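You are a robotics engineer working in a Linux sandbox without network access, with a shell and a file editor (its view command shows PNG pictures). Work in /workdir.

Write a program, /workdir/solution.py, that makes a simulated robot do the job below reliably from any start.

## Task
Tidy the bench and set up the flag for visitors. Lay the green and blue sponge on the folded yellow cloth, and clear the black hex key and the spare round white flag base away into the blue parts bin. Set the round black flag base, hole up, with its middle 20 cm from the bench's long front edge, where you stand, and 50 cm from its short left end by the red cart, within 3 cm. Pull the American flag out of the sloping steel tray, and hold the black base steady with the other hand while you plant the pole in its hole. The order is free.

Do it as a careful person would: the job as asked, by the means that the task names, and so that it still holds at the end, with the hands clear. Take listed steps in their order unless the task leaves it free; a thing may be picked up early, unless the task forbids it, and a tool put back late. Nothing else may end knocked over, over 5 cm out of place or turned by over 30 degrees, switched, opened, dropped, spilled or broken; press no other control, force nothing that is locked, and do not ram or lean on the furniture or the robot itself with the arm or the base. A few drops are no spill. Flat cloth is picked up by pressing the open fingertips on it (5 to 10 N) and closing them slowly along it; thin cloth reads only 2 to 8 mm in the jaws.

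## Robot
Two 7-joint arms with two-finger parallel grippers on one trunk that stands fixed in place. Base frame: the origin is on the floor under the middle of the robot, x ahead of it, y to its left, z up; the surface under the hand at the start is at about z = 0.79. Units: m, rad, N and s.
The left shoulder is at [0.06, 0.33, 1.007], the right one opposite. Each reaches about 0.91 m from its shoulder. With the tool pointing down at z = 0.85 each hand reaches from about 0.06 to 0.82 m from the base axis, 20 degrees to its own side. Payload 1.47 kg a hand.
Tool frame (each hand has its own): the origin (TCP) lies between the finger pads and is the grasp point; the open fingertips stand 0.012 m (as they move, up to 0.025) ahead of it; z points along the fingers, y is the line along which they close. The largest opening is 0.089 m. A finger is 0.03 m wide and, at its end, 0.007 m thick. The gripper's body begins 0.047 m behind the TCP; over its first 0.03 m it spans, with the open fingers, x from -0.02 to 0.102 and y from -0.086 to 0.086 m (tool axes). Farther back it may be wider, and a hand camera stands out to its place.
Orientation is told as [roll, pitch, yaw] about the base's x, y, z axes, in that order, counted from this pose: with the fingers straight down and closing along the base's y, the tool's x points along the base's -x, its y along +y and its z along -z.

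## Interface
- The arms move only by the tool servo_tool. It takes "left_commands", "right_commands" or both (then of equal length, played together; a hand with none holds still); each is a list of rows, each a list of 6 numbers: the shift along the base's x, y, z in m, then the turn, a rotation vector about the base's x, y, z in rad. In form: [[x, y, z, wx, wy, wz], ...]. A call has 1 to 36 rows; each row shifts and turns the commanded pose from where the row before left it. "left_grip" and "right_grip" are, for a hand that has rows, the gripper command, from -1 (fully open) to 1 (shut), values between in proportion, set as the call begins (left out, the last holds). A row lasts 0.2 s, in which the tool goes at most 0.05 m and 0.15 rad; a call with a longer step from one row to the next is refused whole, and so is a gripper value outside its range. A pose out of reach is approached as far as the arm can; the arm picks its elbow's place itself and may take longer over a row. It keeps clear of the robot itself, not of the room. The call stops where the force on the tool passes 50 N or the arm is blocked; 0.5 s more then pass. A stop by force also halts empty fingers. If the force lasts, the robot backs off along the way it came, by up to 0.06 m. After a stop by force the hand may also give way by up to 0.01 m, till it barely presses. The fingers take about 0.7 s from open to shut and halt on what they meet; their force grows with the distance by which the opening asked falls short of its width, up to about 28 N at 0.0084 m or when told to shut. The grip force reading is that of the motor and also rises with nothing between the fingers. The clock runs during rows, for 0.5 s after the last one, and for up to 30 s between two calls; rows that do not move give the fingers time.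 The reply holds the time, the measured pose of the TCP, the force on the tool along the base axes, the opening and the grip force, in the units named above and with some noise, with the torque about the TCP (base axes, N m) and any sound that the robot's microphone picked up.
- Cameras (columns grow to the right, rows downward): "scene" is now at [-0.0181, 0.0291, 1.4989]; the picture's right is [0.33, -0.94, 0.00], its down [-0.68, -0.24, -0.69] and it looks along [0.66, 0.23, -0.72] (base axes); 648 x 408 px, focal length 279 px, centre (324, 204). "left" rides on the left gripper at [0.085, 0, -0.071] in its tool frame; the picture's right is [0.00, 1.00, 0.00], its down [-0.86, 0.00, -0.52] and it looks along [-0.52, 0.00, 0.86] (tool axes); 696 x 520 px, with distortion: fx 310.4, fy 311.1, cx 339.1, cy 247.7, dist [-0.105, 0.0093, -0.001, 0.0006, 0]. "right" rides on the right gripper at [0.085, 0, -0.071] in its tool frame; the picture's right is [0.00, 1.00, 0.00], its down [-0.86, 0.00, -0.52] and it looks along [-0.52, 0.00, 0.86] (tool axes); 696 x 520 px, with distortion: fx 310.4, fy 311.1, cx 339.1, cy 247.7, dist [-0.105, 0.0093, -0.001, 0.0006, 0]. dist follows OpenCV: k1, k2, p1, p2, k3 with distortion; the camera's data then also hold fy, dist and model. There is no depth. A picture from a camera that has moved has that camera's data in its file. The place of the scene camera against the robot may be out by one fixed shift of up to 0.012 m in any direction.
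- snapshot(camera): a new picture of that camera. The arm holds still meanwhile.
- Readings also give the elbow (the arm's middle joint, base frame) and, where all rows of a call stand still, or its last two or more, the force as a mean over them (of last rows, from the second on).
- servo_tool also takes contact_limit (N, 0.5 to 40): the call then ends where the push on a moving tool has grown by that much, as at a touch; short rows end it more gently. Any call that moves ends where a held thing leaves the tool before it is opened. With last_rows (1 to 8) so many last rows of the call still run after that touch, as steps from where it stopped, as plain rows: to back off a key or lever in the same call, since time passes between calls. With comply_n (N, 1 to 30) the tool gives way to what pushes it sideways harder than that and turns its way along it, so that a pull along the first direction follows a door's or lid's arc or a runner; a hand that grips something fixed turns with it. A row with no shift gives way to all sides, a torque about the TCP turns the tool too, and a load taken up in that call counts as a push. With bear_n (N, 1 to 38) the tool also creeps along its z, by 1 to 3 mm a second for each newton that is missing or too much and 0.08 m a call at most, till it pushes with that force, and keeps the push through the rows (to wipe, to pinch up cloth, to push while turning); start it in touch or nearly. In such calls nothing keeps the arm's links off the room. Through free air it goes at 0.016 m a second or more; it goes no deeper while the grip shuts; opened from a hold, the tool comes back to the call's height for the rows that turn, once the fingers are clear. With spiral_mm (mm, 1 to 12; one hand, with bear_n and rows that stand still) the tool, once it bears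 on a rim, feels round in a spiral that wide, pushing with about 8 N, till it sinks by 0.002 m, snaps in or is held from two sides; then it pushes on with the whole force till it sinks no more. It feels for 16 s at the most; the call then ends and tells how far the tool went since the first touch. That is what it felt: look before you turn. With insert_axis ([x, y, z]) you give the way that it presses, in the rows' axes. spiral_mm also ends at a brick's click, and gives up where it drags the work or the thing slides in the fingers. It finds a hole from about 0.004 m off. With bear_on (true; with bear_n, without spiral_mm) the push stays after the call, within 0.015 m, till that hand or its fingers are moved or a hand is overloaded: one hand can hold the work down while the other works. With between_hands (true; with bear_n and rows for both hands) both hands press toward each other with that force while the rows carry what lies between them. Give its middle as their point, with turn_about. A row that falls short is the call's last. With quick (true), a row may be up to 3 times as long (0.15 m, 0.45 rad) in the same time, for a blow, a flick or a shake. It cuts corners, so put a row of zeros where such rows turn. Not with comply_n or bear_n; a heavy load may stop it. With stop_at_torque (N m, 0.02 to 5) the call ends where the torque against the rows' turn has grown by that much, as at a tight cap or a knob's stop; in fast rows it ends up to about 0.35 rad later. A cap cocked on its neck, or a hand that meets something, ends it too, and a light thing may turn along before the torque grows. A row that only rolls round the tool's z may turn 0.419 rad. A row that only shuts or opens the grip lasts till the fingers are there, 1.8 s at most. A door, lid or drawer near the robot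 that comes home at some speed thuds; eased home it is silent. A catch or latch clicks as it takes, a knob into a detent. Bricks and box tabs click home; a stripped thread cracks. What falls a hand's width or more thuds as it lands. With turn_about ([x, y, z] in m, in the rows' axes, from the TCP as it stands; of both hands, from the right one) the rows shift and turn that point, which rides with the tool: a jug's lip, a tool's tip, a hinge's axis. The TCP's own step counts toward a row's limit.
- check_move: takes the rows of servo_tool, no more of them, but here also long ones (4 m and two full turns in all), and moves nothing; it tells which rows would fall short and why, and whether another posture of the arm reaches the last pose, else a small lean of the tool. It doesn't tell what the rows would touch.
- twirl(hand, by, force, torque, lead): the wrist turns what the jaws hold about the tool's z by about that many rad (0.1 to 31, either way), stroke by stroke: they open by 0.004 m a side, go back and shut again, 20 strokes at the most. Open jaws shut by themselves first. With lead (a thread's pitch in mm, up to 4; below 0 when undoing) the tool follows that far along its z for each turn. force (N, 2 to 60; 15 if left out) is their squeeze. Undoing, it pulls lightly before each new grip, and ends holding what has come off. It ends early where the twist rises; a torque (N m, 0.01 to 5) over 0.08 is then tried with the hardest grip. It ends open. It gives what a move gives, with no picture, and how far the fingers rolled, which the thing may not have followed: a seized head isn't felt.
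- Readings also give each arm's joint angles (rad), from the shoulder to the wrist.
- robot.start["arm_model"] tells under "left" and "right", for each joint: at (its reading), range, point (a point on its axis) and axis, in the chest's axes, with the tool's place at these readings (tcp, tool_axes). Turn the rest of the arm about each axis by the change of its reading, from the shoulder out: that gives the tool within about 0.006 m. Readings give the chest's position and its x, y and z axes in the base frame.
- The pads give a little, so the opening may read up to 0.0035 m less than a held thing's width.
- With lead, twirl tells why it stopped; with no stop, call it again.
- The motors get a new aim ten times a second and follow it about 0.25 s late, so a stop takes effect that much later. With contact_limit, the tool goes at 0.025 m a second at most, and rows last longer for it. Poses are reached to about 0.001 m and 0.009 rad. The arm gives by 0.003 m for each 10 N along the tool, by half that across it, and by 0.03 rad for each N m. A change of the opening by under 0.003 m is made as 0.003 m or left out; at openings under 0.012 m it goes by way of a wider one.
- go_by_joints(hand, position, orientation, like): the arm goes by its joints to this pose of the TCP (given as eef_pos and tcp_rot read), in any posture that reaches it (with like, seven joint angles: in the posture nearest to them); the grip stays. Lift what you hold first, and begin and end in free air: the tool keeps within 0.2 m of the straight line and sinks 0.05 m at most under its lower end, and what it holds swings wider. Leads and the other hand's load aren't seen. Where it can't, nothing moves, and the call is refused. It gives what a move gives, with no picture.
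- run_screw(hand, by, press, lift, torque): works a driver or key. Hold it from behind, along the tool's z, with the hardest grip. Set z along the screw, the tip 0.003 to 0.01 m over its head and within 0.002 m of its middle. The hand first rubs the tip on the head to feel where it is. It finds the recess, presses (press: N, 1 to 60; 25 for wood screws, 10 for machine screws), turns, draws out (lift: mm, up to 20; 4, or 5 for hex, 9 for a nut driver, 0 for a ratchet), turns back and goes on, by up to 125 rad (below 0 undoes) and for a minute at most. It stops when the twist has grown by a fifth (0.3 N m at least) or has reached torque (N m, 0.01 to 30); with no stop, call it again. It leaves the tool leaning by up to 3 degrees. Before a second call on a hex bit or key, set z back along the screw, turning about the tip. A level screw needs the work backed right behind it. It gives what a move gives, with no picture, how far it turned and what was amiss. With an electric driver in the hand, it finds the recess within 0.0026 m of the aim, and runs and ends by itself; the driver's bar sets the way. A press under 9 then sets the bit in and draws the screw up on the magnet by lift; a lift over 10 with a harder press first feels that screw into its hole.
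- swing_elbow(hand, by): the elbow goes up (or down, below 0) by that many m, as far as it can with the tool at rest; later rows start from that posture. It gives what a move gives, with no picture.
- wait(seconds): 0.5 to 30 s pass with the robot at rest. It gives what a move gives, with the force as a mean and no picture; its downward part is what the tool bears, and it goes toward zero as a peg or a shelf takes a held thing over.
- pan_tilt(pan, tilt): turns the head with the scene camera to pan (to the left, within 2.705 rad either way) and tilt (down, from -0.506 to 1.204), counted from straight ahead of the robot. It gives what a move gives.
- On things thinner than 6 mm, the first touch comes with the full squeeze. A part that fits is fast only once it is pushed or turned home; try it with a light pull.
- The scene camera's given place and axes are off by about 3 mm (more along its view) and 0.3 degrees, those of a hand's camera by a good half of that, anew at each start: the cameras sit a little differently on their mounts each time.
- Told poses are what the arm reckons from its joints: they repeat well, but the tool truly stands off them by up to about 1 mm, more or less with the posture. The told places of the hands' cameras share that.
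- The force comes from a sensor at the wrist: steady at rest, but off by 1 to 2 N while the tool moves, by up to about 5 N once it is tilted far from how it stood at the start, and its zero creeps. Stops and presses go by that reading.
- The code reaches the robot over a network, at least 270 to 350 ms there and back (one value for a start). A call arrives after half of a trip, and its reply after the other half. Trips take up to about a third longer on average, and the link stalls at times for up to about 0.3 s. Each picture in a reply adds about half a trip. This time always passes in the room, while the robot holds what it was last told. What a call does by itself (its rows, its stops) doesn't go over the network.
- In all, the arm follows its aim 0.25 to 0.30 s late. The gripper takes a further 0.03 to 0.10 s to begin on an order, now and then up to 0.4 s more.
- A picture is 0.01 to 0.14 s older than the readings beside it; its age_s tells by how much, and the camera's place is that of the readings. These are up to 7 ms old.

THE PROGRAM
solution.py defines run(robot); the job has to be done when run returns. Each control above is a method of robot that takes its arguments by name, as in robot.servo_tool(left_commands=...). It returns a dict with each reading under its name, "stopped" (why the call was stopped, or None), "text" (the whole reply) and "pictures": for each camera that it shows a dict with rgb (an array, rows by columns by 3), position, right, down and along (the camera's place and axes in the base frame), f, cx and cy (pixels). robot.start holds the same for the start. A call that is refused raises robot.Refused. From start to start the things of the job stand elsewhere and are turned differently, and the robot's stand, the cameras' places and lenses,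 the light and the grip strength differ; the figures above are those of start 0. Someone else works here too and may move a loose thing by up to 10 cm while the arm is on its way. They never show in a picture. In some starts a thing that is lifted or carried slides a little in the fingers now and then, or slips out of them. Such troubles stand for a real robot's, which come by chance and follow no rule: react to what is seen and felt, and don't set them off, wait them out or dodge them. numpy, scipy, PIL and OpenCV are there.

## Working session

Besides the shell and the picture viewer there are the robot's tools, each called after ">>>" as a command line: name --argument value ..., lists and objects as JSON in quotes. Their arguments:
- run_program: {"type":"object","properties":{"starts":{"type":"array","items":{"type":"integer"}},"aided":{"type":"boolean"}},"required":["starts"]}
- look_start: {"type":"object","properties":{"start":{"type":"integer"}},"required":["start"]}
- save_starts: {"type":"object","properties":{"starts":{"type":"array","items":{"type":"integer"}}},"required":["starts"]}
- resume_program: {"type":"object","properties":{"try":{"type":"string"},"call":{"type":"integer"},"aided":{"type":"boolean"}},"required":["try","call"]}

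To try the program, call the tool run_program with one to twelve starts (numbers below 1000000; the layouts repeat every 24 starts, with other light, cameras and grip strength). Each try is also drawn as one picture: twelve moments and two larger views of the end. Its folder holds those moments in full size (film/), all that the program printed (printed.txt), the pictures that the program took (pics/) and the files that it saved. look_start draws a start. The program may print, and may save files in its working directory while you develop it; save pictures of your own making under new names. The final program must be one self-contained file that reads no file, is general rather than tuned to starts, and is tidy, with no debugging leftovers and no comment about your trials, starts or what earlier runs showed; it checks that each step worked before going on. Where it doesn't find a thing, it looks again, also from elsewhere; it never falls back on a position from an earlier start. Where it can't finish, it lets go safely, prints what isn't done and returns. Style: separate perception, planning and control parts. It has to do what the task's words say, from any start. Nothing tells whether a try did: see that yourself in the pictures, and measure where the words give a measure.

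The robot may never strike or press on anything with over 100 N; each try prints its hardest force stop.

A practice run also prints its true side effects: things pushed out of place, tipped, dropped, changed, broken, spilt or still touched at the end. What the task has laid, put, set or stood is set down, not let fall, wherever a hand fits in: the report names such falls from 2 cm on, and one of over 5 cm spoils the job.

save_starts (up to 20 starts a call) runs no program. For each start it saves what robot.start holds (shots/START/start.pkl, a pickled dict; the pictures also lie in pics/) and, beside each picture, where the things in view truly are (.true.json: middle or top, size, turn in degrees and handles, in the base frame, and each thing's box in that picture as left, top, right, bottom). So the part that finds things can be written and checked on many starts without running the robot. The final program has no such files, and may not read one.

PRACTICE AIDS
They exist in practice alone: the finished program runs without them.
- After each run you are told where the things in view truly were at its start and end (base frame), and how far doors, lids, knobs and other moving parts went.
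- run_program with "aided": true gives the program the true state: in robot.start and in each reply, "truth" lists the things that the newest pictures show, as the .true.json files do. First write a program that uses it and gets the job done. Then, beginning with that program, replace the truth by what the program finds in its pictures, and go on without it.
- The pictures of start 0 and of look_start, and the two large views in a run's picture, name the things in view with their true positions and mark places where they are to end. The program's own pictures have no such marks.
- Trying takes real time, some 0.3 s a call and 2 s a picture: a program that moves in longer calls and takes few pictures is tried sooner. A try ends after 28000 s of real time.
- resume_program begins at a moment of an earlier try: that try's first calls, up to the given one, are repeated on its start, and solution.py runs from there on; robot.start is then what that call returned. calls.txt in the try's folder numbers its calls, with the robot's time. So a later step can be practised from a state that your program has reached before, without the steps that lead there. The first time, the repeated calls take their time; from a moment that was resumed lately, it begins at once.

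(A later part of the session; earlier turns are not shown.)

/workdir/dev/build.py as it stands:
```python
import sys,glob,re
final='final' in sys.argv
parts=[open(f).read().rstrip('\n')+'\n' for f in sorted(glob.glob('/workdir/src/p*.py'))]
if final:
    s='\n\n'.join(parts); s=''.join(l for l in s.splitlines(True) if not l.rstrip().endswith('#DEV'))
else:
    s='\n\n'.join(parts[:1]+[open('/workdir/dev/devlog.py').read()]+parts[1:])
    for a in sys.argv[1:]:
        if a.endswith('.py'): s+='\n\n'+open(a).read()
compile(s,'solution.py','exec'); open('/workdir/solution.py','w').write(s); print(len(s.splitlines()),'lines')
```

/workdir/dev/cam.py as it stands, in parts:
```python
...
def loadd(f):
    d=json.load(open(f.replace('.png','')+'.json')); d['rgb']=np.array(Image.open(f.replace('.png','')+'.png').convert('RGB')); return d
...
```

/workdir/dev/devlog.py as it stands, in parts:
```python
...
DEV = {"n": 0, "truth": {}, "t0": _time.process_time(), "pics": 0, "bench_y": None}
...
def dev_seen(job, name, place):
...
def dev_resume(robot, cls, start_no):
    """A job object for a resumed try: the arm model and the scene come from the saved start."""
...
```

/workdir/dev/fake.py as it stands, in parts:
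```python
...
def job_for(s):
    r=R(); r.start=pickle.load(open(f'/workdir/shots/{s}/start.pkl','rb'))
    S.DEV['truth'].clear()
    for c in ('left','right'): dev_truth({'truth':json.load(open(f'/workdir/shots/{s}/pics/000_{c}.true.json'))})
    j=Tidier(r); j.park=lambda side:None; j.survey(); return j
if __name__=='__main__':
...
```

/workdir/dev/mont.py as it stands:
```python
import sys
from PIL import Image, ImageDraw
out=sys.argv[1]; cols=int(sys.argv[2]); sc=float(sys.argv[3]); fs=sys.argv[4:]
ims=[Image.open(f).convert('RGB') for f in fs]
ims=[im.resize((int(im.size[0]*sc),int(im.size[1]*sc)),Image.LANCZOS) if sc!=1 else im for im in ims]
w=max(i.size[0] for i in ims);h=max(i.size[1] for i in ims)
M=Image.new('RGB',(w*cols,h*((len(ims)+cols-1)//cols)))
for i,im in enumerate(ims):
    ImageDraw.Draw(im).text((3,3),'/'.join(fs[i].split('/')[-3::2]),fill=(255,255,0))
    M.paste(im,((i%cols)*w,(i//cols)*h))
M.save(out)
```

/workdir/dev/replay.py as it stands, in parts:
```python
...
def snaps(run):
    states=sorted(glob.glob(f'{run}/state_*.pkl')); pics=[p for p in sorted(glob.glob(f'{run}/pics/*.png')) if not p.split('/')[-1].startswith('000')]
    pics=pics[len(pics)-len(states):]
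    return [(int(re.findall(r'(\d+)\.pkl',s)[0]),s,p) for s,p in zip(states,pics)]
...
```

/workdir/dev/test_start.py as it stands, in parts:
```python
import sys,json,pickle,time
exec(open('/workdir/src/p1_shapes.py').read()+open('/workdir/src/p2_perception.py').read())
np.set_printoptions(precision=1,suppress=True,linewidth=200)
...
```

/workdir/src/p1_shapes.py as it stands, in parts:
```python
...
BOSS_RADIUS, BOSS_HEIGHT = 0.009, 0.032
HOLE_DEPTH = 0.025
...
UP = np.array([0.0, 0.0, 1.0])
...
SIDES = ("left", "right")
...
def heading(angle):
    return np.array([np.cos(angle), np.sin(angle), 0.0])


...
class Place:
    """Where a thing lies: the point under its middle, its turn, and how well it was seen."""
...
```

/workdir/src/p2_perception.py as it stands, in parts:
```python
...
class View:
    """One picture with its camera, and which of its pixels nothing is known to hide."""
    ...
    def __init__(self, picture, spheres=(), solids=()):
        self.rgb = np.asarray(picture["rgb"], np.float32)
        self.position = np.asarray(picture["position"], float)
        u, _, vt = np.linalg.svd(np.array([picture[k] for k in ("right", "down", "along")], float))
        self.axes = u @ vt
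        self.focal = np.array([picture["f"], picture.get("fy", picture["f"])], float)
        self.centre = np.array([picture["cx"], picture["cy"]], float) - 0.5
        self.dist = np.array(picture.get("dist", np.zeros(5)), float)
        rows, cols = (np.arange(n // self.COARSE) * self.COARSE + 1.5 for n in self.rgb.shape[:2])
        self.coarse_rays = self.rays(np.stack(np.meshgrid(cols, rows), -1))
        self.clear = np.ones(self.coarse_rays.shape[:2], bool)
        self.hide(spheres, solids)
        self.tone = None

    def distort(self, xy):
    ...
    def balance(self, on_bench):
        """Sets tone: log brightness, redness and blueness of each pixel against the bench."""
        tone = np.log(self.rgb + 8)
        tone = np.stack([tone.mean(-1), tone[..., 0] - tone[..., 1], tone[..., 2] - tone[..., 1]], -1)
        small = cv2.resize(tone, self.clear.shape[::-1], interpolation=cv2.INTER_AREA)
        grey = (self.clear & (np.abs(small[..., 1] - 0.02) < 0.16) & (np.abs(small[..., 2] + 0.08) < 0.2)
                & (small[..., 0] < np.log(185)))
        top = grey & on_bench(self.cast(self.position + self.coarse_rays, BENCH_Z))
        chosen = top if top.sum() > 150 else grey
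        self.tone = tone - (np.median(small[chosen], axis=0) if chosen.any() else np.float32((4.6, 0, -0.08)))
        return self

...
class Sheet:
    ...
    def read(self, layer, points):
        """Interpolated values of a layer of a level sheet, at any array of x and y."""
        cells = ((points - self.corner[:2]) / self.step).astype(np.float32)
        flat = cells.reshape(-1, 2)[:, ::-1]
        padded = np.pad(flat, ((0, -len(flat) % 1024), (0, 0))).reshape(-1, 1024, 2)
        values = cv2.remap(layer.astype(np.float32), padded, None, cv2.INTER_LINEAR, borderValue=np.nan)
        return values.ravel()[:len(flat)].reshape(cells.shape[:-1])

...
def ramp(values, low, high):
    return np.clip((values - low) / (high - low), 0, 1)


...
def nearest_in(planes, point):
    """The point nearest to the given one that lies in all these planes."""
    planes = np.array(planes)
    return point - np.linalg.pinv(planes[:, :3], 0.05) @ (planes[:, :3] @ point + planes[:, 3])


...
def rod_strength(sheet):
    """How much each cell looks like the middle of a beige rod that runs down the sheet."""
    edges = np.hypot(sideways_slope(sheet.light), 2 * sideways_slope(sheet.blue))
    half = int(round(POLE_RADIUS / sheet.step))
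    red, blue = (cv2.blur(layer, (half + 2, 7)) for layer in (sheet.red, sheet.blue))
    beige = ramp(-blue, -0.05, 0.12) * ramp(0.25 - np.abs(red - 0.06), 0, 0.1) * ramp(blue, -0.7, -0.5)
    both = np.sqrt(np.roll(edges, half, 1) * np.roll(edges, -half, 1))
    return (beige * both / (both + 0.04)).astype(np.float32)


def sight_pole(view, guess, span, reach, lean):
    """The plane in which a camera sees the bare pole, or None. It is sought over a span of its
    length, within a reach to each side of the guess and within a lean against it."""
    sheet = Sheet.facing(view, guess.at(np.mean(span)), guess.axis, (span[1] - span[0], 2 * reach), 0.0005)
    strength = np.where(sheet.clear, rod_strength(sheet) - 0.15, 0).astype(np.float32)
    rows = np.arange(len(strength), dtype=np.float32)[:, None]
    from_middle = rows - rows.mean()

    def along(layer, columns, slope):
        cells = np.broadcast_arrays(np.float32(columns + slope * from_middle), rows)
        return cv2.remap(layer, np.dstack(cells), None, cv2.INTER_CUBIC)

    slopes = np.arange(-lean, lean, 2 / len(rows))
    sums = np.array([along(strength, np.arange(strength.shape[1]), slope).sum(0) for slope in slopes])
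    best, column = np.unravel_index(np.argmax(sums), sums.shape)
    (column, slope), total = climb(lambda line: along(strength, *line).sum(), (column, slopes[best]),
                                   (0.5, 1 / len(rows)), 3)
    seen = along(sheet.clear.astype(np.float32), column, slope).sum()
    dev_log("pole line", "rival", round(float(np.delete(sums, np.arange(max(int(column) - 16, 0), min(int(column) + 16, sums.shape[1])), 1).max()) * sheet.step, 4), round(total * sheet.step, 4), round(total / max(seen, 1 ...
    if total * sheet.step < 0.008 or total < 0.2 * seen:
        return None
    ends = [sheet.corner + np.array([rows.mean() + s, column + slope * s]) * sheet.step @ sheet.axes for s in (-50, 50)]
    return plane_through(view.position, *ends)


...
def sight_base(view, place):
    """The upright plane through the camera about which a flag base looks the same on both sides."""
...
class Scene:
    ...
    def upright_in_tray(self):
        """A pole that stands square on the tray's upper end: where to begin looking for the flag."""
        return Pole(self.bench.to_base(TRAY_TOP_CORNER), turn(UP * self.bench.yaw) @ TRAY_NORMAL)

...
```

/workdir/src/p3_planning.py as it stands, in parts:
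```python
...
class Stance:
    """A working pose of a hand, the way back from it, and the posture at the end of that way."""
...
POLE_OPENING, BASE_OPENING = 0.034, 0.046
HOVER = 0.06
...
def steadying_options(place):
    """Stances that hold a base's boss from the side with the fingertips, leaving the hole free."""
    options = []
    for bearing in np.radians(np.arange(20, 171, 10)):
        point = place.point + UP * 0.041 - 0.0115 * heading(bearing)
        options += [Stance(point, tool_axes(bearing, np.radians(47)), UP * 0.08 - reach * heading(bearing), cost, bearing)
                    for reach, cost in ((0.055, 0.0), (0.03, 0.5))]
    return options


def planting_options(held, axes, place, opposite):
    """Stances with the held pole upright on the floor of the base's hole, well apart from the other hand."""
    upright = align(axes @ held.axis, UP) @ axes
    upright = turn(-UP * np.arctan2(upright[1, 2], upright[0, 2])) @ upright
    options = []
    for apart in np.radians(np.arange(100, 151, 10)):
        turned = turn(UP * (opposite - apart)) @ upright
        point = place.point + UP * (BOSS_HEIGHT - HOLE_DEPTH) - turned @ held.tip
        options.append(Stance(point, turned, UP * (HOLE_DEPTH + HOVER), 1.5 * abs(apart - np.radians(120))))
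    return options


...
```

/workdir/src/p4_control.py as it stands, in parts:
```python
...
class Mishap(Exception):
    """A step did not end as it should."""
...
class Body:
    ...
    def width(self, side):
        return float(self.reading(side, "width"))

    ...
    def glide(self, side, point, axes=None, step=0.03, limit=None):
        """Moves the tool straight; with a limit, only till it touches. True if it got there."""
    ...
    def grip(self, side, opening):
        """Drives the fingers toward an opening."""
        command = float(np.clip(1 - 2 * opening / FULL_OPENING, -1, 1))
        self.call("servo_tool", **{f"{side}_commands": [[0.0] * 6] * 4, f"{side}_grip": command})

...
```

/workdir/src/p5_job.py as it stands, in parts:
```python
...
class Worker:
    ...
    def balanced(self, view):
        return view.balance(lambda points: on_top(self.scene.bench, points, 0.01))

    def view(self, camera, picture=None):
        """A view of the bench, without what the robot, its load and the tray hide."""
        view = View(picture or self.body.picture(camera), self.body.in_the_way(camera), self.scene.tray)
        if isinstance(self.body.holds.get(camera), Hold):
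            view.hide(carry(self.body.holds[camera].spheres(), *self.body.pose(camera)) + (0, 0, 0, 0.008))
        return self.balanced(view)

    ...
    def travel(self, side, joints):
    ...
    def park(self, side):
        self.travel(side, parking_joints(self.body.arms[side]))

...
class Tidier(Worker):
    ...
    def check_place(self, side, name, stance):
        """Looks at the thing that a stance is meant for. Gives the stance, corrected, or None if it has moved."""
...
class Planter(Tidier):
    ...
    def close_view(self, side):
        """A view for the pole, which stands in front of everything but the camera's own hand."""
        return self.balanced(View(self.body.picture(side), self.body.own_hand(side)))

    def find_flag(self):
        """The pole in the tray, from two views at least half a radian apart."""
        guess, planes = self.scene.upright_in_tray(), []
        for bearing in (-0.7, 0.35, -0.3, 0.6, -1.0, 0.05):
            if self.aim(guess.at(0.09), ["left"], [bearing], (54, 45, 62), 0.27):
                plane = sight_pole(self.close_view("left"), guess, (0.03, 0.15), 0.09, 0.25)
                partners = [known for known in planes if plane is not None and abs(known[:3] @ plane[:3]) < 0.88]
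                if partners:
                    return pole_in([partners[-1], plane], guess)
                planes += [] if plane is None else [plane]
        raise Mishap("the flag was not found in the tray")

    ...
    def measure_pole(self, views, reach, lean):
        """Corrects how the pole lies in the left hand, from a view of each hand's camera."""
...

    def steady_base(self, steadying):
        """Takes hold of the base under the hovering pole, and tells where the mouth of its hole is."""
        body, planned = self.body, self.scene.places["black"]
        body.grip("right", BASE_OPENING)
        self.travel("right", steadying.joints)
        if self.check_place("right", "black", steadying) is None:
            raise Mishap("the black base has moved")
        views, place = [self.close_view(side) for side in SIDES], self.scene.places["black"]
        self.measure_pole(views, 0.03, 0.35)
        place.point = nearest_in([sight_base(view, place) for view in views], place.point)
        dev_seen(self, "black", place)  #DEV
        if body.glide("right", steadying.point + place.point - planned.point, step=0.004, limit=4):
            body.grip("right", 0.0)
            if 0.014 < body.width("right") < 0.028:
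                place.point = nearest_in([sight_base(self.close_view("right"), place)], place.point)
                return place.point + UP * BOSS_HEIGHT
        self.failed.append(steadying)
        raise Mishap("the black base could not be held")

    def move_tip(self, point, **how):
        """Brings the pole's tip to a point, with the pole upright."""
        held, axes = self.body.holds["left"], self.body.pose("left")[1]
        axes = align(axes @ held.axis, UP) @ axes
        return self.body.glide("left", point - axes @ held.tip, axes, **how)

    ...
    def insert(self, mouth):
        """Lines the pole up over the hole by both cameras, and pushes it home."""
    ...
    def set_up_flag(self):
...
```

```bash
cd /workdir; sed -i 's/sums.shape\[1\])), 1).max())/sums.shape[1])), 1).max(initial=0))/' src/p2_perception.py; python3 dev/build.py; cut -c1-210 runs/013_start0/printed.txt | head -190
```

```text
1970 lines
[  0] bench [0.3108 0.5322 0.79  ] -0.25 goal [0.5086 0.0314 0.79  ]
[  0] seen bin [0.3605 0.1019 0.79  ] yaw 267 q 0.94 None err [-0.5 -1.1] tyaw -3.0 tilt 0
[  0] seen cloth [0.4794 0.2963 0.79  ] yaw -16 q 0.87 None err [ 1.4 -1.7] tyaw -106.0 tilt 0
[  0] seen block [ 0.6278 -0.224   0.79  ] yaw -3 q 0.68 None 
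[  0] seen scale [ 0.821  -0.2057  0.79  ] yaw 0 q 0.91 None 
[  0] seen sponge [0.7129 0.1717 0.79  ] yaw 62 q 0.96 (0.089, 0.06, 0.032) err [-0.1 -2.3] tyaw None tilt None
[  0] seen white [0.6504 0.323  0.79  ] yaw 0 q 1.00 None err [-0.6 -2. ] tyaw -115.0 tilt 0
[  0] seen black [0.6659 0.0105 0.79  ] yaw 0 q 1.00 None err [-2.1 -0.5] tyaw 26.0 tilt 0
[  0] seen key [0.6344 0.121  0.79  ] yaw 83 q 1.00 1 err [-2.8 -0.8] tyaw 82.0 tilt 0
[  1]    go_by l  p [0.3299 0.5695 1.1566] w 0.0889 gf 0.0 F [-0.6 -0.4 -0.5] t 7.0 cpu 4  
[  2]    go_by r  p [ 0.3299 -0.5704  1.1574] w 0.0889 gf 0.1 F [0.1 0.5 0.4] t 10.6 cpu 4  
[  2] PLAN sponge left  cost 0.8 [0.7117 0.1694 0.8219] z [ 0.24  0.44 -0.87] x [-0.41 -0.76 -0.5 ] back [0.   0.   0.11] q [ 0.46  0.7  -0.09  1.23 -0.5   1.2  -1.49]
[  3]    servo l {'left_grip': -0.89} p [0.3298 0.5696 1.1567] w 0.084 gf 0.0 F [-0.3 -0.1 -0.3] t 13.5 cpu 5  
[  4]    go_by l  p [0.6141 0.1939 1.0022] w 0.084 gf 0.0 F [-0.2  0.   0.2] t 17.1 cpu 5  
[  5]    go_by l  p [0.7113 0.17   0.9318] w 0.084 gf 0.1 F [-0.5 -0.1  0.3] t 19.4 cpu 5  
[  6]    snap left
[  6] seen sponge [0.7133 0.1698 0.79  ] yaw 61 q 0.95 (0.089, 0.06, 0.032) err [ 0.3 -4.2] tyaw None tilt None
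[  7]    servo l  p [0.7122 0.1668 0.9322] w 0.084 gf 0.0 F [-0.3  0.   0.2] t 21.0 cpu 5  
[  8]    servo l {'contact_limit': 4} p [0.712  0.1669 0.8229] w 0.084 gf 0.1 F [-0.3  0.   0.2] t 27.5 cpu 5  
[  9]    snap left
[  9] rate sponge 0.9859428017450315
[ 10]    servo l {'left_grip': 0.1} p [0.7128 0.1659 0.8265] w 0.0424 gf 7.7 F [-1.3 -0.1  4.1] t 30.0 cpu 5  
[ 11]    servo l  p [0.7114 0.1672 0.833 ] w 0.0421 gf 6.4 F [-0.3  0.1  0.2] t 31.5 cpu 5  
[ 12]    servo l  p [0.7118 0.1666 0.9334] w 0.0421 gf 6.8 F [-0.1  0.2 -0.2] t 33.7 cpu 5  
[ 12] PLAN sponge set left  cost 0.03 [0.4825 0.2939 0.8445] z [-0.25  0.44 -0.86] x [ 0.43 -0.75 -0.5 ] back [0.   0.   0.12] q [ 0.25  0.14  0.04  1.89 -0.36  1.51 -0.66]
[ 13]    go_by l  p [0.6144 0.1906 0.9344] w 0.0421 gf 7.4 F [-0.4  0.1  0.1] t 35.6 cpu 5  
[ 14]    go_by l  p [0.4819 0.2941 0.9646] w 0.0421 gf 6.2 F [-0.5  1.   0.3] t 37.5 cpu 5  
[ 15]    snap left
[ 15] seen cloth [0.489  0.2874 0.79  ] yaw 75 q 0.79 None err [ 11.  -10.6] tyaw -106.0 tilt 0
[ 16]    servo l  p [0.4919 0.2851 0.9649] w 0.0421 gf 6.1 F [-0.3  0.3 -0.2] t 39.1 cpu 6  
[ 17]    servo l {'contact_limit': 4} p [0.4922 0.2854 0.8688] w 0.0421 gf 6.4 F [-0.6  0.4 -0.1] t 44.8 cpu 6  
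[ 18]    servo l {'contact_limit': 2.5} p [0.4929 0.2845 0.8495] w 0.0421 gf 7.0 F [-0.6  0.8  1.5] t 49.0 cpu 6 STOP stopped in row 17 (left hand): the force on the tool changed by as much as was asked; the co
[ 18] set down at 0.005
[ 19]    servo l {'left_grip': -0.71} p [0.4926 0.2854 0.8484] w 0.0759 gf 0.2 F [-0.7  0.3  0. ] t 51.0 cpu 6  
[ 20]    servo l  p [0.492  0.2851 0.8778] w 0.0759 gf 0.0 F [-0.6  0.5 -0.3] t 53.5 cpu 6  
[ 21]    servo l  p [0.4925 0.2849 0.9645] w 0.0759 gf 0.1 F [-0.7  0.6 -0.5] t 54.9 cpu 6  
[ 22]    snap left
[ 22] rate cloth 0.6979269496544916
[ 22] seen sponge [0.4912 0.2895 0.808 ] yaw 120 q 0.95 (0.089, 0.06, 0.032) err [ 2.2 -1.5] tyaw None tilt None
[ 22] PLAN key left  cost 0.35 [0.6354 0.1295 0.8181] z [ 0.02  0.17 -0.98] x [-0.12 -0.98 -0.17] back [0.   0.   0.11] q [ 0.41  0.55 -0.02  1.4  -0.17  1.24 -1.24]
[ 23]    servo l {'left_grip': 0.42} p [0.4927 0.285  0.9648] w 0.0255 gf 0.1 F [-0.4  0.6  0. ] t 61.6 cpu 10  
[ 24]    go_by l  p [0.6355 0.1297 0.9275] w 0.0255 gf 0.1 F [-0.5  0.6  0. ] t 63.3 cpu 10  
[ 25]    snap left
[ 25] seen key [0.6394 0.1175 0.79  ] yaw 82 q 0.98 1 err [ 2.2 -4.3] tyaw 82.0 tilt 0
[ 26]    servo l  p [0.64   0.126  0.9281] w 0.0255 gf 0.0 F [-0.2  0.5 -0.5] t 65.0 cpu 10  
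[ 27]    servo l {'contact_limit': 4} p [0.6403 0.1257 0.8231] w 0.0255 gf 0.0 F [-0.4  0.3  0. ] t 71.2 cpu 10  
[ 28]    snap left
[ 28] rate key 0.833667482648577
[ 29]    servo l {'contact_limit': 3} p [0.6406 0.1256 0.8175] w 0.0255 gf 0.2 F [-0.5  0.1  0.5] t 74.3 cpu 10 STOP stopped in row 9 (left hand): the force on the tool changed by as much as was asked; the comm
[ 30]    servo l  p [0.6407 0.1256 0.8175] w 0.0255 gf 0.2 F [-0.4  0.3  2. ] t 75.3 cpu 10  
[ 31]    servo l {'left_grip': 1.0} p [0.6406 0.1252 0.8175] w 0.006 gf 26.9 F [-1.2  0.2  2.5] t 77.2 cpu 10  
[ 32]    servo l  p [0.6402 0.1256 0.8257] w 0.0 gf 22.4 F [-0.7  0.6 -0.2] t 78.7 cpu 10 STOP stopped in row 3 (left hand): the held thing left the tool; the commanded pose is now the measured one 
With the hex key: the left hand lost what it held.
[ 33]    servo l {'left_grip': 0.33} p [0.6401 0.1258 0.8258] w 0.0299 gf 0.1 F [-0.7  0.7  0.1] t 80.5 cpu 10  
[ 34]    servo l  p [0.6404 0.1253 0.92  ] w 0.0299 gf 0.1 F [-0.4  0.2 -0.1] t 82.7 cpu 10  
[ 35]    servo r {'right_grip': -1.0} p [ 0.3298 -0.5701  1.1571] w 0.0889 gf 0.0 F [ 0.1  0.1 -0.1] t 84.4 cpu 10  
[ 36]    servo r  p [ 0.3298 -0.5701  1.1571] w 0.0889 gf 0.1 F [ 0.1 -0.1 -0.2] t 85.4 cpu 10  
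[ 37]    go_by l  p [0.6403 0.1184 1.0581] w 0.0299 gf 0.2 F [-0.5  0.4  0. ] t 87.3 cpu 10  
[ 38]    snap left
[ 38] seen key [0.6429 0.118  0.79  ] yaw 82 q 1.00 1 err [ 1.7 -3.8] tyaw 82.0 tilt 0
[ 38] PLAN key left  cost 0.36 [0.644  0.1253 0.8181] z [-0.03 -0.17 -0.98] x [ 0.14  0.97 -0.17] back [0.   0.   0.11] q [0.26 0.52 0.02 1.46 0.18 1.14 1.63]
[ 39]    servo l {'left_grip': 0.42} p [0.6403 0.1182 1.0578] w 0.026 gf 0.1 F [-0.3  0.6 -0.3] t 93.4 cpu 14  
[ 40]    go_by l  p [0.5527 0.1534 1.1515] w 0.026 gf 0.0 F [-0.3  0.6 -0.7] t 96.3 cpu 15  
[ 41]    go_by l  p [0.6443 0.1255 0.9272] w 0.026 gf 0.1 F [-0.1  0.7  0.2] t 99.0 cpu 15  
[ 42]    snap left
[ 42] seen key [0.6414 0.125  0.79  ] yaw 82 q 1.00 1 err [0.2 3.2] tyaw 82.0 tilt 0
[ 43]    servo l  p [0.6425 0.1321 0.9286] w 0.026 gf 0.0 F [-0.2  0.4 -0.4] t 100.7 cpu 15  
[ 44]    servo l {'contact_limit': 4} p [0.6423 0.1322 0.8236] w 0.026 gf 0.1 F [0.1 0.  0.1] t 106.9 cpu 15  
[ 45]    snap left
[ 45] rate key 1.0
[ 46]    servo l {'contact_limit': 3} p [0.6423 0.1324 0.8179] w 0.026 gf 0.3 F [-0.7  0.5  0.4] t 110.2 cpu 15 STOP stopped in row 9 (left hand): the force on the tool changed by as much as was asked; the comm
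[ 47]    servo l  p [0.6424 0.1324 0.8179] w 0.026 gf 0.0 F [-0.5  0.4  1.8] t 111.2 cpu 15  
[ 48]    servo l {'left_grip': 1.0} p [0.6423 0.1324 0.8178] w 0.006 gf 27.1 F [0.8 0.1 2.1] t 113.2 cpu 15  
[ 49]    servo l  p [0.6419 0.1321 0.8265] w 0.0057 gf 26.8 F [-0.1  0.3 -0.1] t 114.7 cpu 15  
[ 50]    servo l  p [0.6421 0.1323 0.9267] w 0.0057 gf 26.9 F [-0.2  0.5 -0.9] t 116.9 cpu 15  
[ 50] PLAN key set left  cost 2.61 [0.3605 0.1054 0.8348] z [-0.   -0.17 -0.99] x [ 0.05  0.98 -0.17] back [0.   0.   0.12] q [ 0.62 -0.37 -0.05  2.47  0.16  0.96  2.  ]
[ 51]    go_by l  p [0.3606 0.1054 0.9549] w 0.0057 gf 26.4 F [-0.1  0.4 -0.6] t 119.9 cpu 15  
[ 52]    snap left
[ 52] seen bin [0.3583 0.1008 0.79  ] yaw 266 q 0.82 None err [-2.7 -2.2] tyaw -3.0 tilt 0
[ 53]    servo l  p [0.3587 0.1036 0.9547] w 0.0057 gf 26.9 F [-0.2  0.6 -0.5] t 121.7 cpu 15  
[ 54]    servo l {'contact_limit': 4} p [0.3588 0.1039 0.8589] w 0.0057 gf 27.0 F [-0.1  0.5 -0.5] t 127.3 cpu 15  
[ 55]    servo l {'contact_limit': 2.5} p [0.3591 0.1037 0.8301] w 0.0057 gf 26.9 F [-0.1  0.7  0.3] t 132.8 cpu 15 STOP stopped in row 21 (left hand): the force on the tool changed by as much as was asked; the
[ 55] set down at -0.0047
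[ 56]    servo l {'left_grip': 0.6} p [0.3591 0.1038 0.8301] w 0.0179 gf 0.0 F [-0.2  0.6 -0.3] t 134.6 cpu 15  
[ 57]    servo l  p [0.3587 0.1042 0.8607] w 0.0179 gf 0.0 F [ 0.2  0.2 -0.2] t 136.2 cpu 15  
[ 58]    servo l  p [0.3579 0.104  0.9543] w 0.0179 gf 0.1 F [-0.2  0.2 -0.2] t 137.8 cpu 15  
[ 59]    snap left
[ 59] rate bin 0.9121761658031088
[ 59] seen key [0.3553 0.0819 0.79  ] yaw 87 q 0.86 -1 err [ -4.1 -12. ] tyaw 86.0 tilt 0
[ 59] PLAN white left  cost 0.04 [0.6504 0.323  0.827 ] z [ 0.  0. -1.] x [ 0.5  -0.87  0.  ] back [0.   0.   0.11] q [ 0.01  0.43 -0.    1.56  0.    1.15 -1.04]
[ 60]    servo l {'left_grip': -0.12} p [0.3581 0.1039 0.9542] w 0.0499 gf 0.1 F [-0.2  0.2 -0.3] t 146.0 cpu 21  
[ 61]    go_by l  p [0.6506 0.3229 0.937 ] w 0.0499 gf 0.2 F [ 0.1  0.5 -0.4] t 150.4 cpu 21  
[ 62]    snap left
[ 62] seen white [0.6514 0.3245 0.79  ] yaw 0 q 1.00 None err [ 0.4 -0.5] tyaw -115.0 tilt 0
[ 63]    servo l  p [0.6515 0.3243 0.9371] w 0.0499 gf 0.1 F [-0.2  0.6 -0.6] t 152.0 cpu 21  
[ 64]    servo l {'contact_limit': 4} p [0.6514 0.324  0.8274] w 0.0499 gf 0.0 F [-0.1  0.6 -0.3] t 158.4 cpu 21  
[ 65]    snap left
[ 65] rate white 0.7894736842105263
[ 66]    servo l {'left_grip': 1.0} p [0.6527 0.3241 0.8284] w 0.0247 gf 27.8 F [0.9 0.3 2. ] t 161.1 cpu 21  
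[ 67]    servo l  p [0.6514 0.3243 0.8374] w 0.0247 gf 28.3 F [-0.3  0.6 -0.9] t 162.5 cpu 21  
[ 68]    servo l  p [0.6514 0.3245 0.9384] w 0.0247 gf 28.0 F [-0.3  0.9 -0.8] t 164.8 cpu 21  
[ 68] PLAN white set left  cost 0.75 [0.3593 0.0973 0.8404] z [-0. -0. -1.] x [ 0.95 -0.32  0.  ] back [0.   0.   0.12] q [ 0.66 -0.3  -0.    2.36  0.    1.07  0.33]
[ 69]    go_by l  p [0.3598 0.097  0.9603] w 0.0247 gf 28.0 F [-0.3  0.8 -0.8] t 167.5 cpu 21  
[ 70]    snap left
[ 70] seen bin None
[ 70] rate bin 0.9103180473372781
[ 71]    servo l  p [0.3591 0.0976 0.9602] w 0.0247 gf 28.2 F [-0.3  0.3 -0.8] t 169.3 cpu 22  
[ 72]    servo l {'contact_limit': 4} p [0.3594 0.0973 0.8668] w 0.0247 gf 27.7 F [-0.6  0.3 -0.6] t 174.9 cpu 22  
[ 73]    servo l {'contact_limit': 2.5} p [0.3597 0.0971 0.8493] w 0.0247 gf 27.8 F [-0.3  0.8  0.5] t 178.7 cpu 22 STOP stopped in row 14 (left hand): the force on the tool changed by as much as was asked; the
[ 73] set down at 0.0089
[ 74]    servo l {'left_grip': 0.1} p [0.3597 0.0972 0.8493] w 0.0395 gf 0.2 F [-0.3  0.6  0. ] t 180.5 cpu 22  
[ 75]    servo l  p [0.3597 0.0978 0.8796] w 0.0395 gf 0.0 F [-0.2  0.3 -0.3] t 182.1 cpu 22  
[ 76]    servo l  p [0.3587 0.0965 0.9602] w 0.0395 gf 0.0 F [-0.5  0.3 -0.5] t 183.6 cpu 22  
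[ 77]    snap left
[ 77] rate bin 0.9194416169841501
[ 77] seen white None
[ 77] PLAN black left  cost 0.3 [0.6658 0.0099 0.8296] z [-0.05 -0.2  -0.98] x [ 0.25  0.94 -0.21] back [0.   0.   0.11] q [0.4  0.81 0.03 0.96 0.19 1.34 1.69]
[ 78]    servo l {'left_grip': -0.12} p [0.3588 0.0965 0.96  ] w 0.0497 gf 0.1 F [-0.4  0.3 -0.3] t 187.2 cpu 23  
[ 79]    go_by l  p [0.6657 0.0095 0.9405] w 0.0497 gf 0.0 F [-0.5  0.6 -0.2] t 190.6 cpu 23  
[ 80]    snap left
[ 80] seen black [0.6679 0.0128 0.79  ] yaw 0 q 0.79 None err [-0.1  1.8] tyaw 26.0 tilt 0
[ 81]    servo l  p [0.6674 0.0123 0.9388] w 0.0497 gf 0.0 F [-0.3  0.7 -0.3] t 192.2 cpu 23  
[ 82]    servo l {'contact_limit': 4} p [0.6675 0.0126 0.8295] w 0.0497 gf 0.1 F [-0.4  0.8 -0.1] t 198.6 cpu 23  
[ 83]    snap left
[ 83] rate black 0.7561203500498896
[ 84]    servo l {'left_grip': 1.0} p [0.6675 0.0123 0.8299] w 0.0247 gf 28.1 F [ 0.   0.5 -0.4] t 201.2 cpu 23  
[ 85]    servo l  p [0.6673 0.0122 0.8397] w 0.0247 gf 27.9 F [-0.4  0.5 -0.9] t 202.7 cpu 23  
[ 86]    servo l  p [0.6676 0.0124 0.9395] w 0.0247 gf 27.6 F [-0.4  0.4 -0.5] t 205.1 cpu 23  
[ 86] PLAN black set left  cost 0.03 [0.508  0.0313 0.8299] z [-0.17 -0.12 -0.98] x [ 0.8   0.56 -0.21] back [0.   0.   0.12] q [0.5  0.31 0.01 1.69 0.2  1.24 1.05]
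[ 87]    go_by l  p [0.5088 0.0307 0.9498] w 0.0244 gf 27.9 F [-0.3  0.5 -0.6] t 208.0 cpu 24  
[ 88]    servo l  p [0.5076 0.0316 0.9496] w 0.0244 gf 27.9 F [-0.4  0.9 -0.9] t 209.8 cpu 24  
[ 89]    servo l {'contact_limit': 4} p [0.507  0.0319 0.8554] w 0.0244 gf 28.2 F [-0.1  1.  -1. ] t 215.4 cpu 24  
[ 90]    servo l {'contact_limit': 2.5} p [0.5074 0.0316 0.8298] w 0.0244 gf 27.6 F [-0.1  0.7 -0.2] t 220.7 cpu 24 STOP stopped in row 22 (left hand): the force on the tool changed by as much as was asked; the
[ 90] set down at -0.0001
[ 91]    servo l {'left_grip': 0.1} p [0.5073 0.0317 0.8298] w 0.0395 gf 0.2 F [-0.4  0.9 -0.4] t 222.6 cpu 24  
[ 92]    servo l  p [0.5067 0.0318 0.8596] w 0.0395 gf 0.0 F [-0.7  1.1 -0.1] t 224.2 cpu 24  
[ 93]    servo l  p [0.5079 0.0318 0.9505] w 0.0395 gf 0.1 F [-0.5  1.1 -0.4] t 225.8 cpu 24  
[ 94]    snap left
[ 94] seen black [0.5066 0.0319 0.79  ] yaw 0 q 0.84 None err [0.6 1.9] tyaw -15.0 tilt 0
[ 95]    servo l {'left_grip': 0.24} p [0.5079 0.0316 0.9502] w 0.0335 gf 0.0 F [-0.7  0.9  0.1] t 228.3 cpu 24  
[ 96]    go_by l  p [0.6715 0.377  1.1283] w 0.0335 gf 0.0 F [0.1 0.  1. ] t 230.2 cpu 24  
[ 97]    snap left
[ 97] pole line rival 0.0115 0.0539 0.45 seen 0.12 off -0.0163 slope -0.003
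[ 98]    go_by l  p [0.6397 0.3282 1.0769] w 0.0335 gf 0.0 F [-0.7  0.1  0.4] t 234.0 cpu 24  
[ 99]    go_by l  p [0.6452 0.2258 1.1277] w 0.0335 gf 0.0 F [-0.2  0.1  0.7] t 237.0 cpu 24  
[100]    snap left
[100] pole line rival -0.0027 0.0042 0.04 seen 0.12 off -0.0043 slope -0.002
[101]    go_by l  p [0.6424 0.3238 1.1273] w 0.0335 gf 0.0 F [-0.3 -0.1  0.6] t 243.3 cpu 24  
[102]    snap left
[102] pole line rival 0.0022 0.0405 0.34 seen 0.12 off -0.0132 slope -0.001
[103]    go_by l  p [0.6368 0.2066 1.0877] w 0.0335 gf 0.1 F [-0.4  0.3  0.5] t 247.1 cpu 25  
[104]    go_by l  p [0.6624 0.192  1.1282] w 0.0335 gf 0.1 F [-0.4  0.1  1.1] t 250.3 cpu 25  
[105]    snap left
[105] pole line rival -0.0053 -0.0002 -0.0 seen 0.12 off 0.0007 slope 0.029
[106]    go_by l  p [0.5451 0.3189 1.1807] w 0.0335 gf 0.0 F [-0.3  0.8 -0.1] t 253.9 cpu 25  
[107]    go_by l  p [0.7003 0.4185 1.1056] w 0.0335 gf 0.1 F [0.7 0.4 0.8] t 256.6 cpu 25  
[108]    snap left
[108] pole line rival 0.0036 0.0462 0.38 seen 0.12 off -0.0168 slope -0.006
[108] pole in tray [0.7765 0.2455 0.9475] [-0.0061  0.2599  0.9656] centre [0.7757 0.2816 1.0817] truth ([0.778, 0.282, 1.081], 15) [0.506, 0.03, 0.797]
[108] PLAN pole left  cost 0.2 [0.768  0.2755 1.0506] z [ 0.72 -0.36 -0.59] x [-0.64 -0.03 -0.77] back [-0.0588  0.0293  0.0241] q [-0.29  0.13  0.3   1.93  1.01  0.4   2.17]
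[109]    go_by l  p [0.7087 0.3046 1.0748] w 0.0335 gf 0.0 F [0.  0.2 0.9] t 259.4 cpu 25  
[110]    snap left
[110] pole line rival -0.0044 0.061 0.61 seen 0.1 off -0.0002 slope -0.002
[111]    servo l {'contact_limit': 3} p [0.7682 0.2759 1.0507] w 0.0335 gf 0.0 F [0.2 0.4 0.3] t 264.4 cpu 25  
[112]    servo l {'left_grip': 1.0} p [0.7681 0.2769 1.0506] w 0.0047 gf 26.6 F [0.6 1.8 0.3] t 266.4 cpu 25  
[113]    servo l {'contact_limit': 12} p [0.7679 0.2912 1.1096] w 0.0047 gf 26.2 F [0.4 0.2 0.5] t 270.3 cpu 25  
[114]    servo l  p [0.688  0.2918 1.1099] w 0.0047 gf 25.7 F [-0.1  0.   0.9] t 272.3 cpu 25  
[114] PLAN steady right  cost 0.82 [0.5105 0.021  0.831 ] z [-0.25  0.69 -0.68] x [ 0.23 -0.64 -0.73] back [ 0.0188 -0.0517  0.08  ] q [0.25 0.4  0.04 1.83 0.9  1.17 1.03]
[114] PLAN plant left  cost 0.22 [0.4986 0.0349 0.9048] z [ 0.73 -0.13 -0.67] x [-0.66  0.12 -0.74] back [0.    0.    0.085] q [ 0.5  -0.14  0.11  2.38 -1.22  0.32 -1.63]
[114] REFUSED go_by_joints it found no way there; nothing moved
[115]    go_by l  p [0.6504 0.2083 1.1075] w 0.0047 gf 26.4 F [-0.1  0.4  0.4] t 276.8 cpu 27  
[116]    go_by l  p [0.6105 0.1563 1.1097] w 0.0047 gf 26.2 F [-0.4  0.3  0.4] t 279.0 cpu 27  
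[117]    go_by l  p [0.4982 0.0353 0.9892] w 0.0047 gf 26.1 F [0.1 0.  0.5] t 283.4 cpu 27  
[118]    servo r {'right_grip': -0.03} p [ 0.3299 -0.5699  1.1571] w 0.046 gf 0.2 F [0.6 0.  0.1] t 285.4 cpu 27  
[119]    go_by r  p [ 0.4303 -0.3316  1.1108] w 0.046 gf 0.0 F [ 0.9 -0.3 -0.3] t 287.4 cpu 27  
[120]    go_by r  p [ 0.5295 -0.03    0.9107] w 0.046 gf 0.1 F [ 0.6 -0.1 -0.6] t 289.2 cpu 27  
[121]    snap right
[121] seen black [0.5081 0.0311 0.79  ] yaw 0 q 0.93 None err [2.1 1.1] tyaw -15.0 tilt 0
[122]    snap left
[123]    snap right
[123] pole line rival -0.0004 0.041 0.62 seen 0.066 off -0.0008 slope 0.001
[123] pole line rival -0.0009 0.0459 0.7 seen 0.066 off -0.003 slope -0.009
[123] pole held [0.5099 0.0308 0.8775] [0.0114 0.0009 0.9999] centre [0.5115 0.0309 1.0165] truth ([0.508, 0.033, 1.021], 1) [0.506, 0.03, 0.797]
[123] base line -0.0028 peak 1.36
[123] base line 0.0004 peak 2.15
[123] seen black [0.5088 0.0281 0.79  ] yaw 0 q 0.93 None err [ 2.8 -1.9] tyaw -15.0 tilt 0
[124]    servo r {'contact_limit': 4} p [0.5121 0.0178 0.8319] w 0.046 gf 0.0 F [ 0.9  0.  -0.5] t 296.6 cpu 28  
[125]    servo r {'right_grip': 1.0} p [0.5134 0.0175 0.833 ] w 0.0161 gf 27.8 F [1.2 0.3 1.7] t 298.6 cpu 28  
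[126]    snap right
[126] base line -0.0024 peak 1.88
```

```bash
cd /workdir; cat > dev/show.py <<'EOF'
# montage of a run's pictures by call number: show.py RUN scale cols n1 n2 ...
import sys,glob,re,subprocess
run=glob.glob(f'/workdir/runs/{int(sys.argv[1]):03d}_*')
run=[r for r in run if len(run)==1 or r.endswith('start'+sys.argv[2])][0]; args=sys.argv[3:] if len(glob.glob(f'/workdir/runs/{int(sys.argv[1]):03d}_*'))>1 else sys.argv[2:]
states=sorted(glob.glob(f'{run}/state_*.pkl')); pics=[p for p in sorted(glob.glob(f'{run}/pics/*.png'),key=lambda p:int(p.split('/')[-1].split('_')[0])) if not p.split('/')[-1].startswith('000')]
pics=pics[len(pics)-len(states):]; m={int(re.findall(r'(\d+)\.pkl',s)[0]):p for s,p in zip(states,pics)}
fs=[m[int(n)] for n in args[2:]]; print(fs)
subprocess.run(['python3','/workdir/dev/mont.py','/tmp/m.png',args[1],args[0]]+fs)
EOF
python3 dev/show.py 13 0.9 3 15 100 105 122 123 129
```

```text
['/workdir/runs/013_start0/pics/020_left.png', '/workdir/runs/013_start0/pics/127_left.png', '/workdir/runs/013_start0/pics/133_left.png', '/workdir/runs/013_start0/pics/154_left.png', '/workdir/runs/013_start0/pics/155_right.png', '/workdir/runs/013_start0/pics/162_left.png']
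```

View /tmp/m.png

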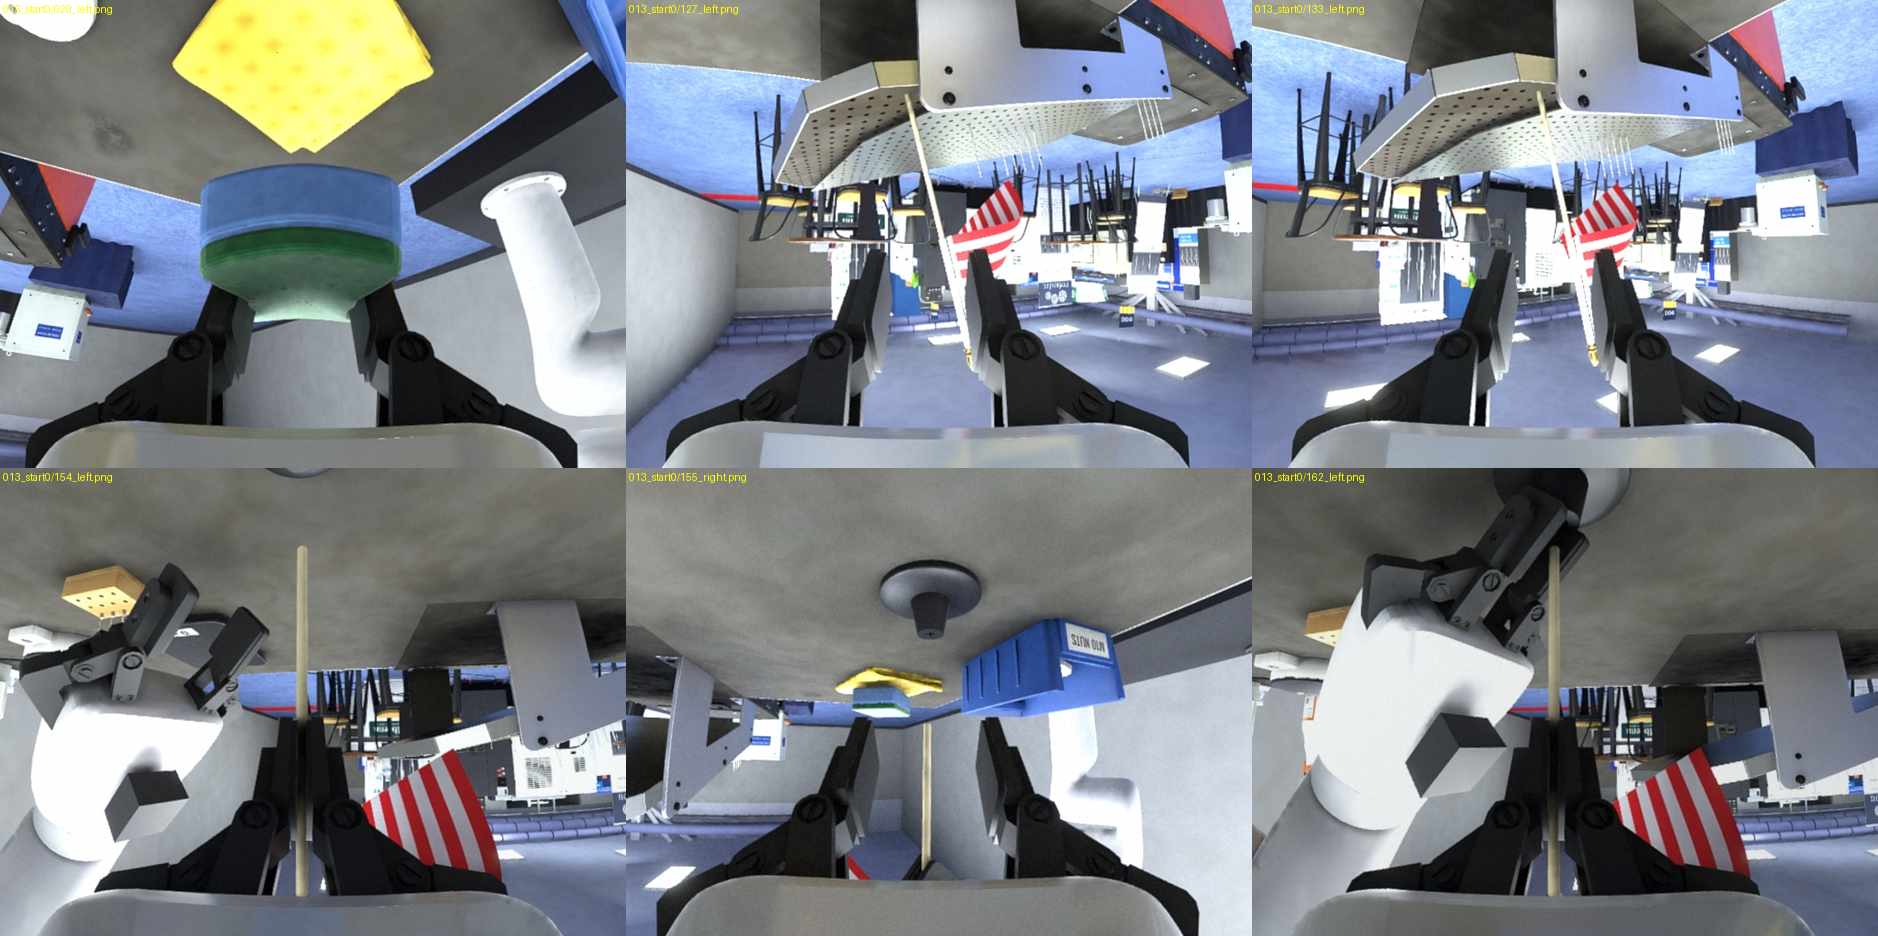

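```bash
cd /workdir; cat > dev/ed.py <<'EOF'
P1,P2,P3,P4,P5=['/workdir/src/'+n for n in ('p1_shapes.py','p2_perception.py','p3_planning.py','p4_control.py','p5_job.py')]
def sub(p,a,b):
    s=open(p).read(); assert s.count(a)==1,(p,s.count(a),a); open(p,'w').write(s.replace(a,b))
def between(p,a,b,new):
    s=open(p).read(); assert s.count(a)==1,(p,s.count(a),a); i=s.index(a); j=s.index(b,i+1) if b else len(s); open(p,'w').write(s[:i]+new+s[j:])
EOF
python3 - <<'EOF'
import sys; sys.path.insert(0,'dev')
from ed import *
sub(P2,'''        self.tone = None
''','''        self.tone, self.glare = None, None
''')
sub(P2,'''        """Sets tone: log brightness, redness and blueness of each pixel against the bench."""''','''        """Sets tone: log brightness, redness and blueness of each pixel against the bench;
        and glare: the brightness from which on a pixel is washed out."""''')
sub(P2,'''        self.tone = tone - (np.median(small[chosen], axis=0) if chosen.any() else np.float32((4.6, 0, -0.08)))
''','''        neutral = np.median(small[chosen], axis=0) if chosen.any() else np.float32((4.6, 0, -0.08))
        self.tone, self.glare = tone - neutral, np.log(230) - neutral[0]
''')
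sub(P2,'''    red, blue = (cv2.blur(layer, (half + 2, 7)) for layer in (sheet.red, sheet.blue))
    beige = ramp(-blue, -0.05, 0.12) * ramp(0.25 - np.abs(red - 0.06), 0, 0.1) * ramp(blue, -0.7, -0.5)
''','''    light, red, blue = (cv2.blur(layer, (half + 2, 7)) for layer in (sheet.light, sheet.red, sheet.blue))
    beige = np.maximum(ramp(-blue, -0.05, 0.12), 0.7 * ramp(light - sheet.view.glare, -0.08, 0.02))
    beige *= ramp(0.25 - np.abs(red - 0.06), 0, 0.1) * ramp(blue, -0.7, -0.5)
''')
sub(P3,"point = place.point + UP * 0.041 - 0.0115 * heading(bearing)","point = place.point + UP * 0.0385 - 0.008 * heading(bearing)")
sub(P3,'''        options.append(Stance(point, turned, UP * (HOLE_DEPTH + HOVER), 1.5 * abs(apart - np.radians(120))))''',
'''        back = UP * (HOLE_DEPTH + HOVER) - 0.085 * heading(opposite - apart)
        options.append(Stance(point, turned, back, 1.5 * abs(apart - np.radians(120))))''')
sub(P5,"(-0.7, 0.35, -0.3, 0.6, -1.0, 0.05)","(-0.75, -0.1, 0.35, -1.05, -0.4, 0.6)")
between(P5,"    def steady_base","    def move_tip",'''    def steady_base(self, steadying):
        """Takes hold of the base, with the pole hovering over it. Tells where the mouth of its hole is."""
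        body, planned = self.body, self.scene.places["black"]
        body.grip("right", BASE_OPENING)
        self.travel("right", steadying.joints)
        if self.check_place("right", "black", steadying) is None:
            raise Mishap("the black base has moved")
        place = self.scene.places["black"]
        place.point = nearest_in([sight_base(self.close_view(side), place) for side in SIDES], place.point)
        dev_seen(self, "black", place)  #DEV
        self.move_tip(place.point + UP * (BOSS_HEIGHT + HOVER), step=0.015)
        self.measure_pole([self.close_view(side) for side in SIDES], 0.03, 0.35)
        if body.glide("right", steadying.point + place.point - planned.point, step=0.004, limit=4):
            body.grip("right", 0.0)
            if 0.015 < body.width("right") < 0.03:
                place.point = nearest_in([sight_base(self.close_view("right"), place)], place.point)
                return place.point + UP * BOSS_HEIGHT
        self.failed.append(steadying)
        raise Mishap("the black base could not be held")

''')
EOF
python3 dev/build.py; cat > /tmp/t.py <<'EOF'
import sys; sys.path.insert(0,'/workdir/dev')
from replay import *
j=job_for(0); g=j.scene.upright_in_tray()
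for n,s,p in snaps('runs/013_start0'):
    if n in (97,100,102,105,108):
        v=j.balanced(View(loadd(p))); sight_pole(v,g,(0.03,0.15),0.09,0.25)
EOF
sed -i 's/j=Tidier(r); j.park=lambda side:None; j.survey()/j=Planter(r); j.park=lambda side:None; j.aim=lambda *a,**k:None; j.survey()/' dev/fake.py; python3 /tmp/t.py | grep pole; grep -n "" runs/013_start0/calls.txt | sed -n '92,97p'
cat > dev/exp5.py <<'EOF'
def run(robot):
    job = dev_resume(robot, Planter, 0); sc = job.scene
    for n in ("key", "white", "sponge"): del sc.places[n]
    sc.places["black"] = Place(np.array([0.5066, 0.0319, 0.79]))
    job.set_up_flag()
    for side in SIDES: job.park(side)
EOF
python3 dev/build.py dev/exp5.py
```

```text
1975 lines
[  0] pole line rival 0.0117 0.0539 0.45 seen 0.12 off -0.0163 slope -0.003
[  0] pole line rival 0.0 0.0503 0.42 seen 0.12 off -0.0053 slope -0.001
[  0] pole line rival 0.0068 0.0403 0.34 seen 0.12 off -0.0132 slope -0.002
[  0] pole line rival 0.002 0.0353 0.29 seen 0.12 off -0.0014 slope -0.007
[  0] pole line rival 0.0036 0.0462 0.38 seen 0.12 off -0.0168 slope -0.006
92:92 224.2 s servo_tool
93:93 225.8 s servo_tool
94:94 226.1 s snapshot
95:95 228.3 s servo_tool
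96:96 230.2 s go_by_joints
97:97 230.6 s snapshot
1983 lines
```

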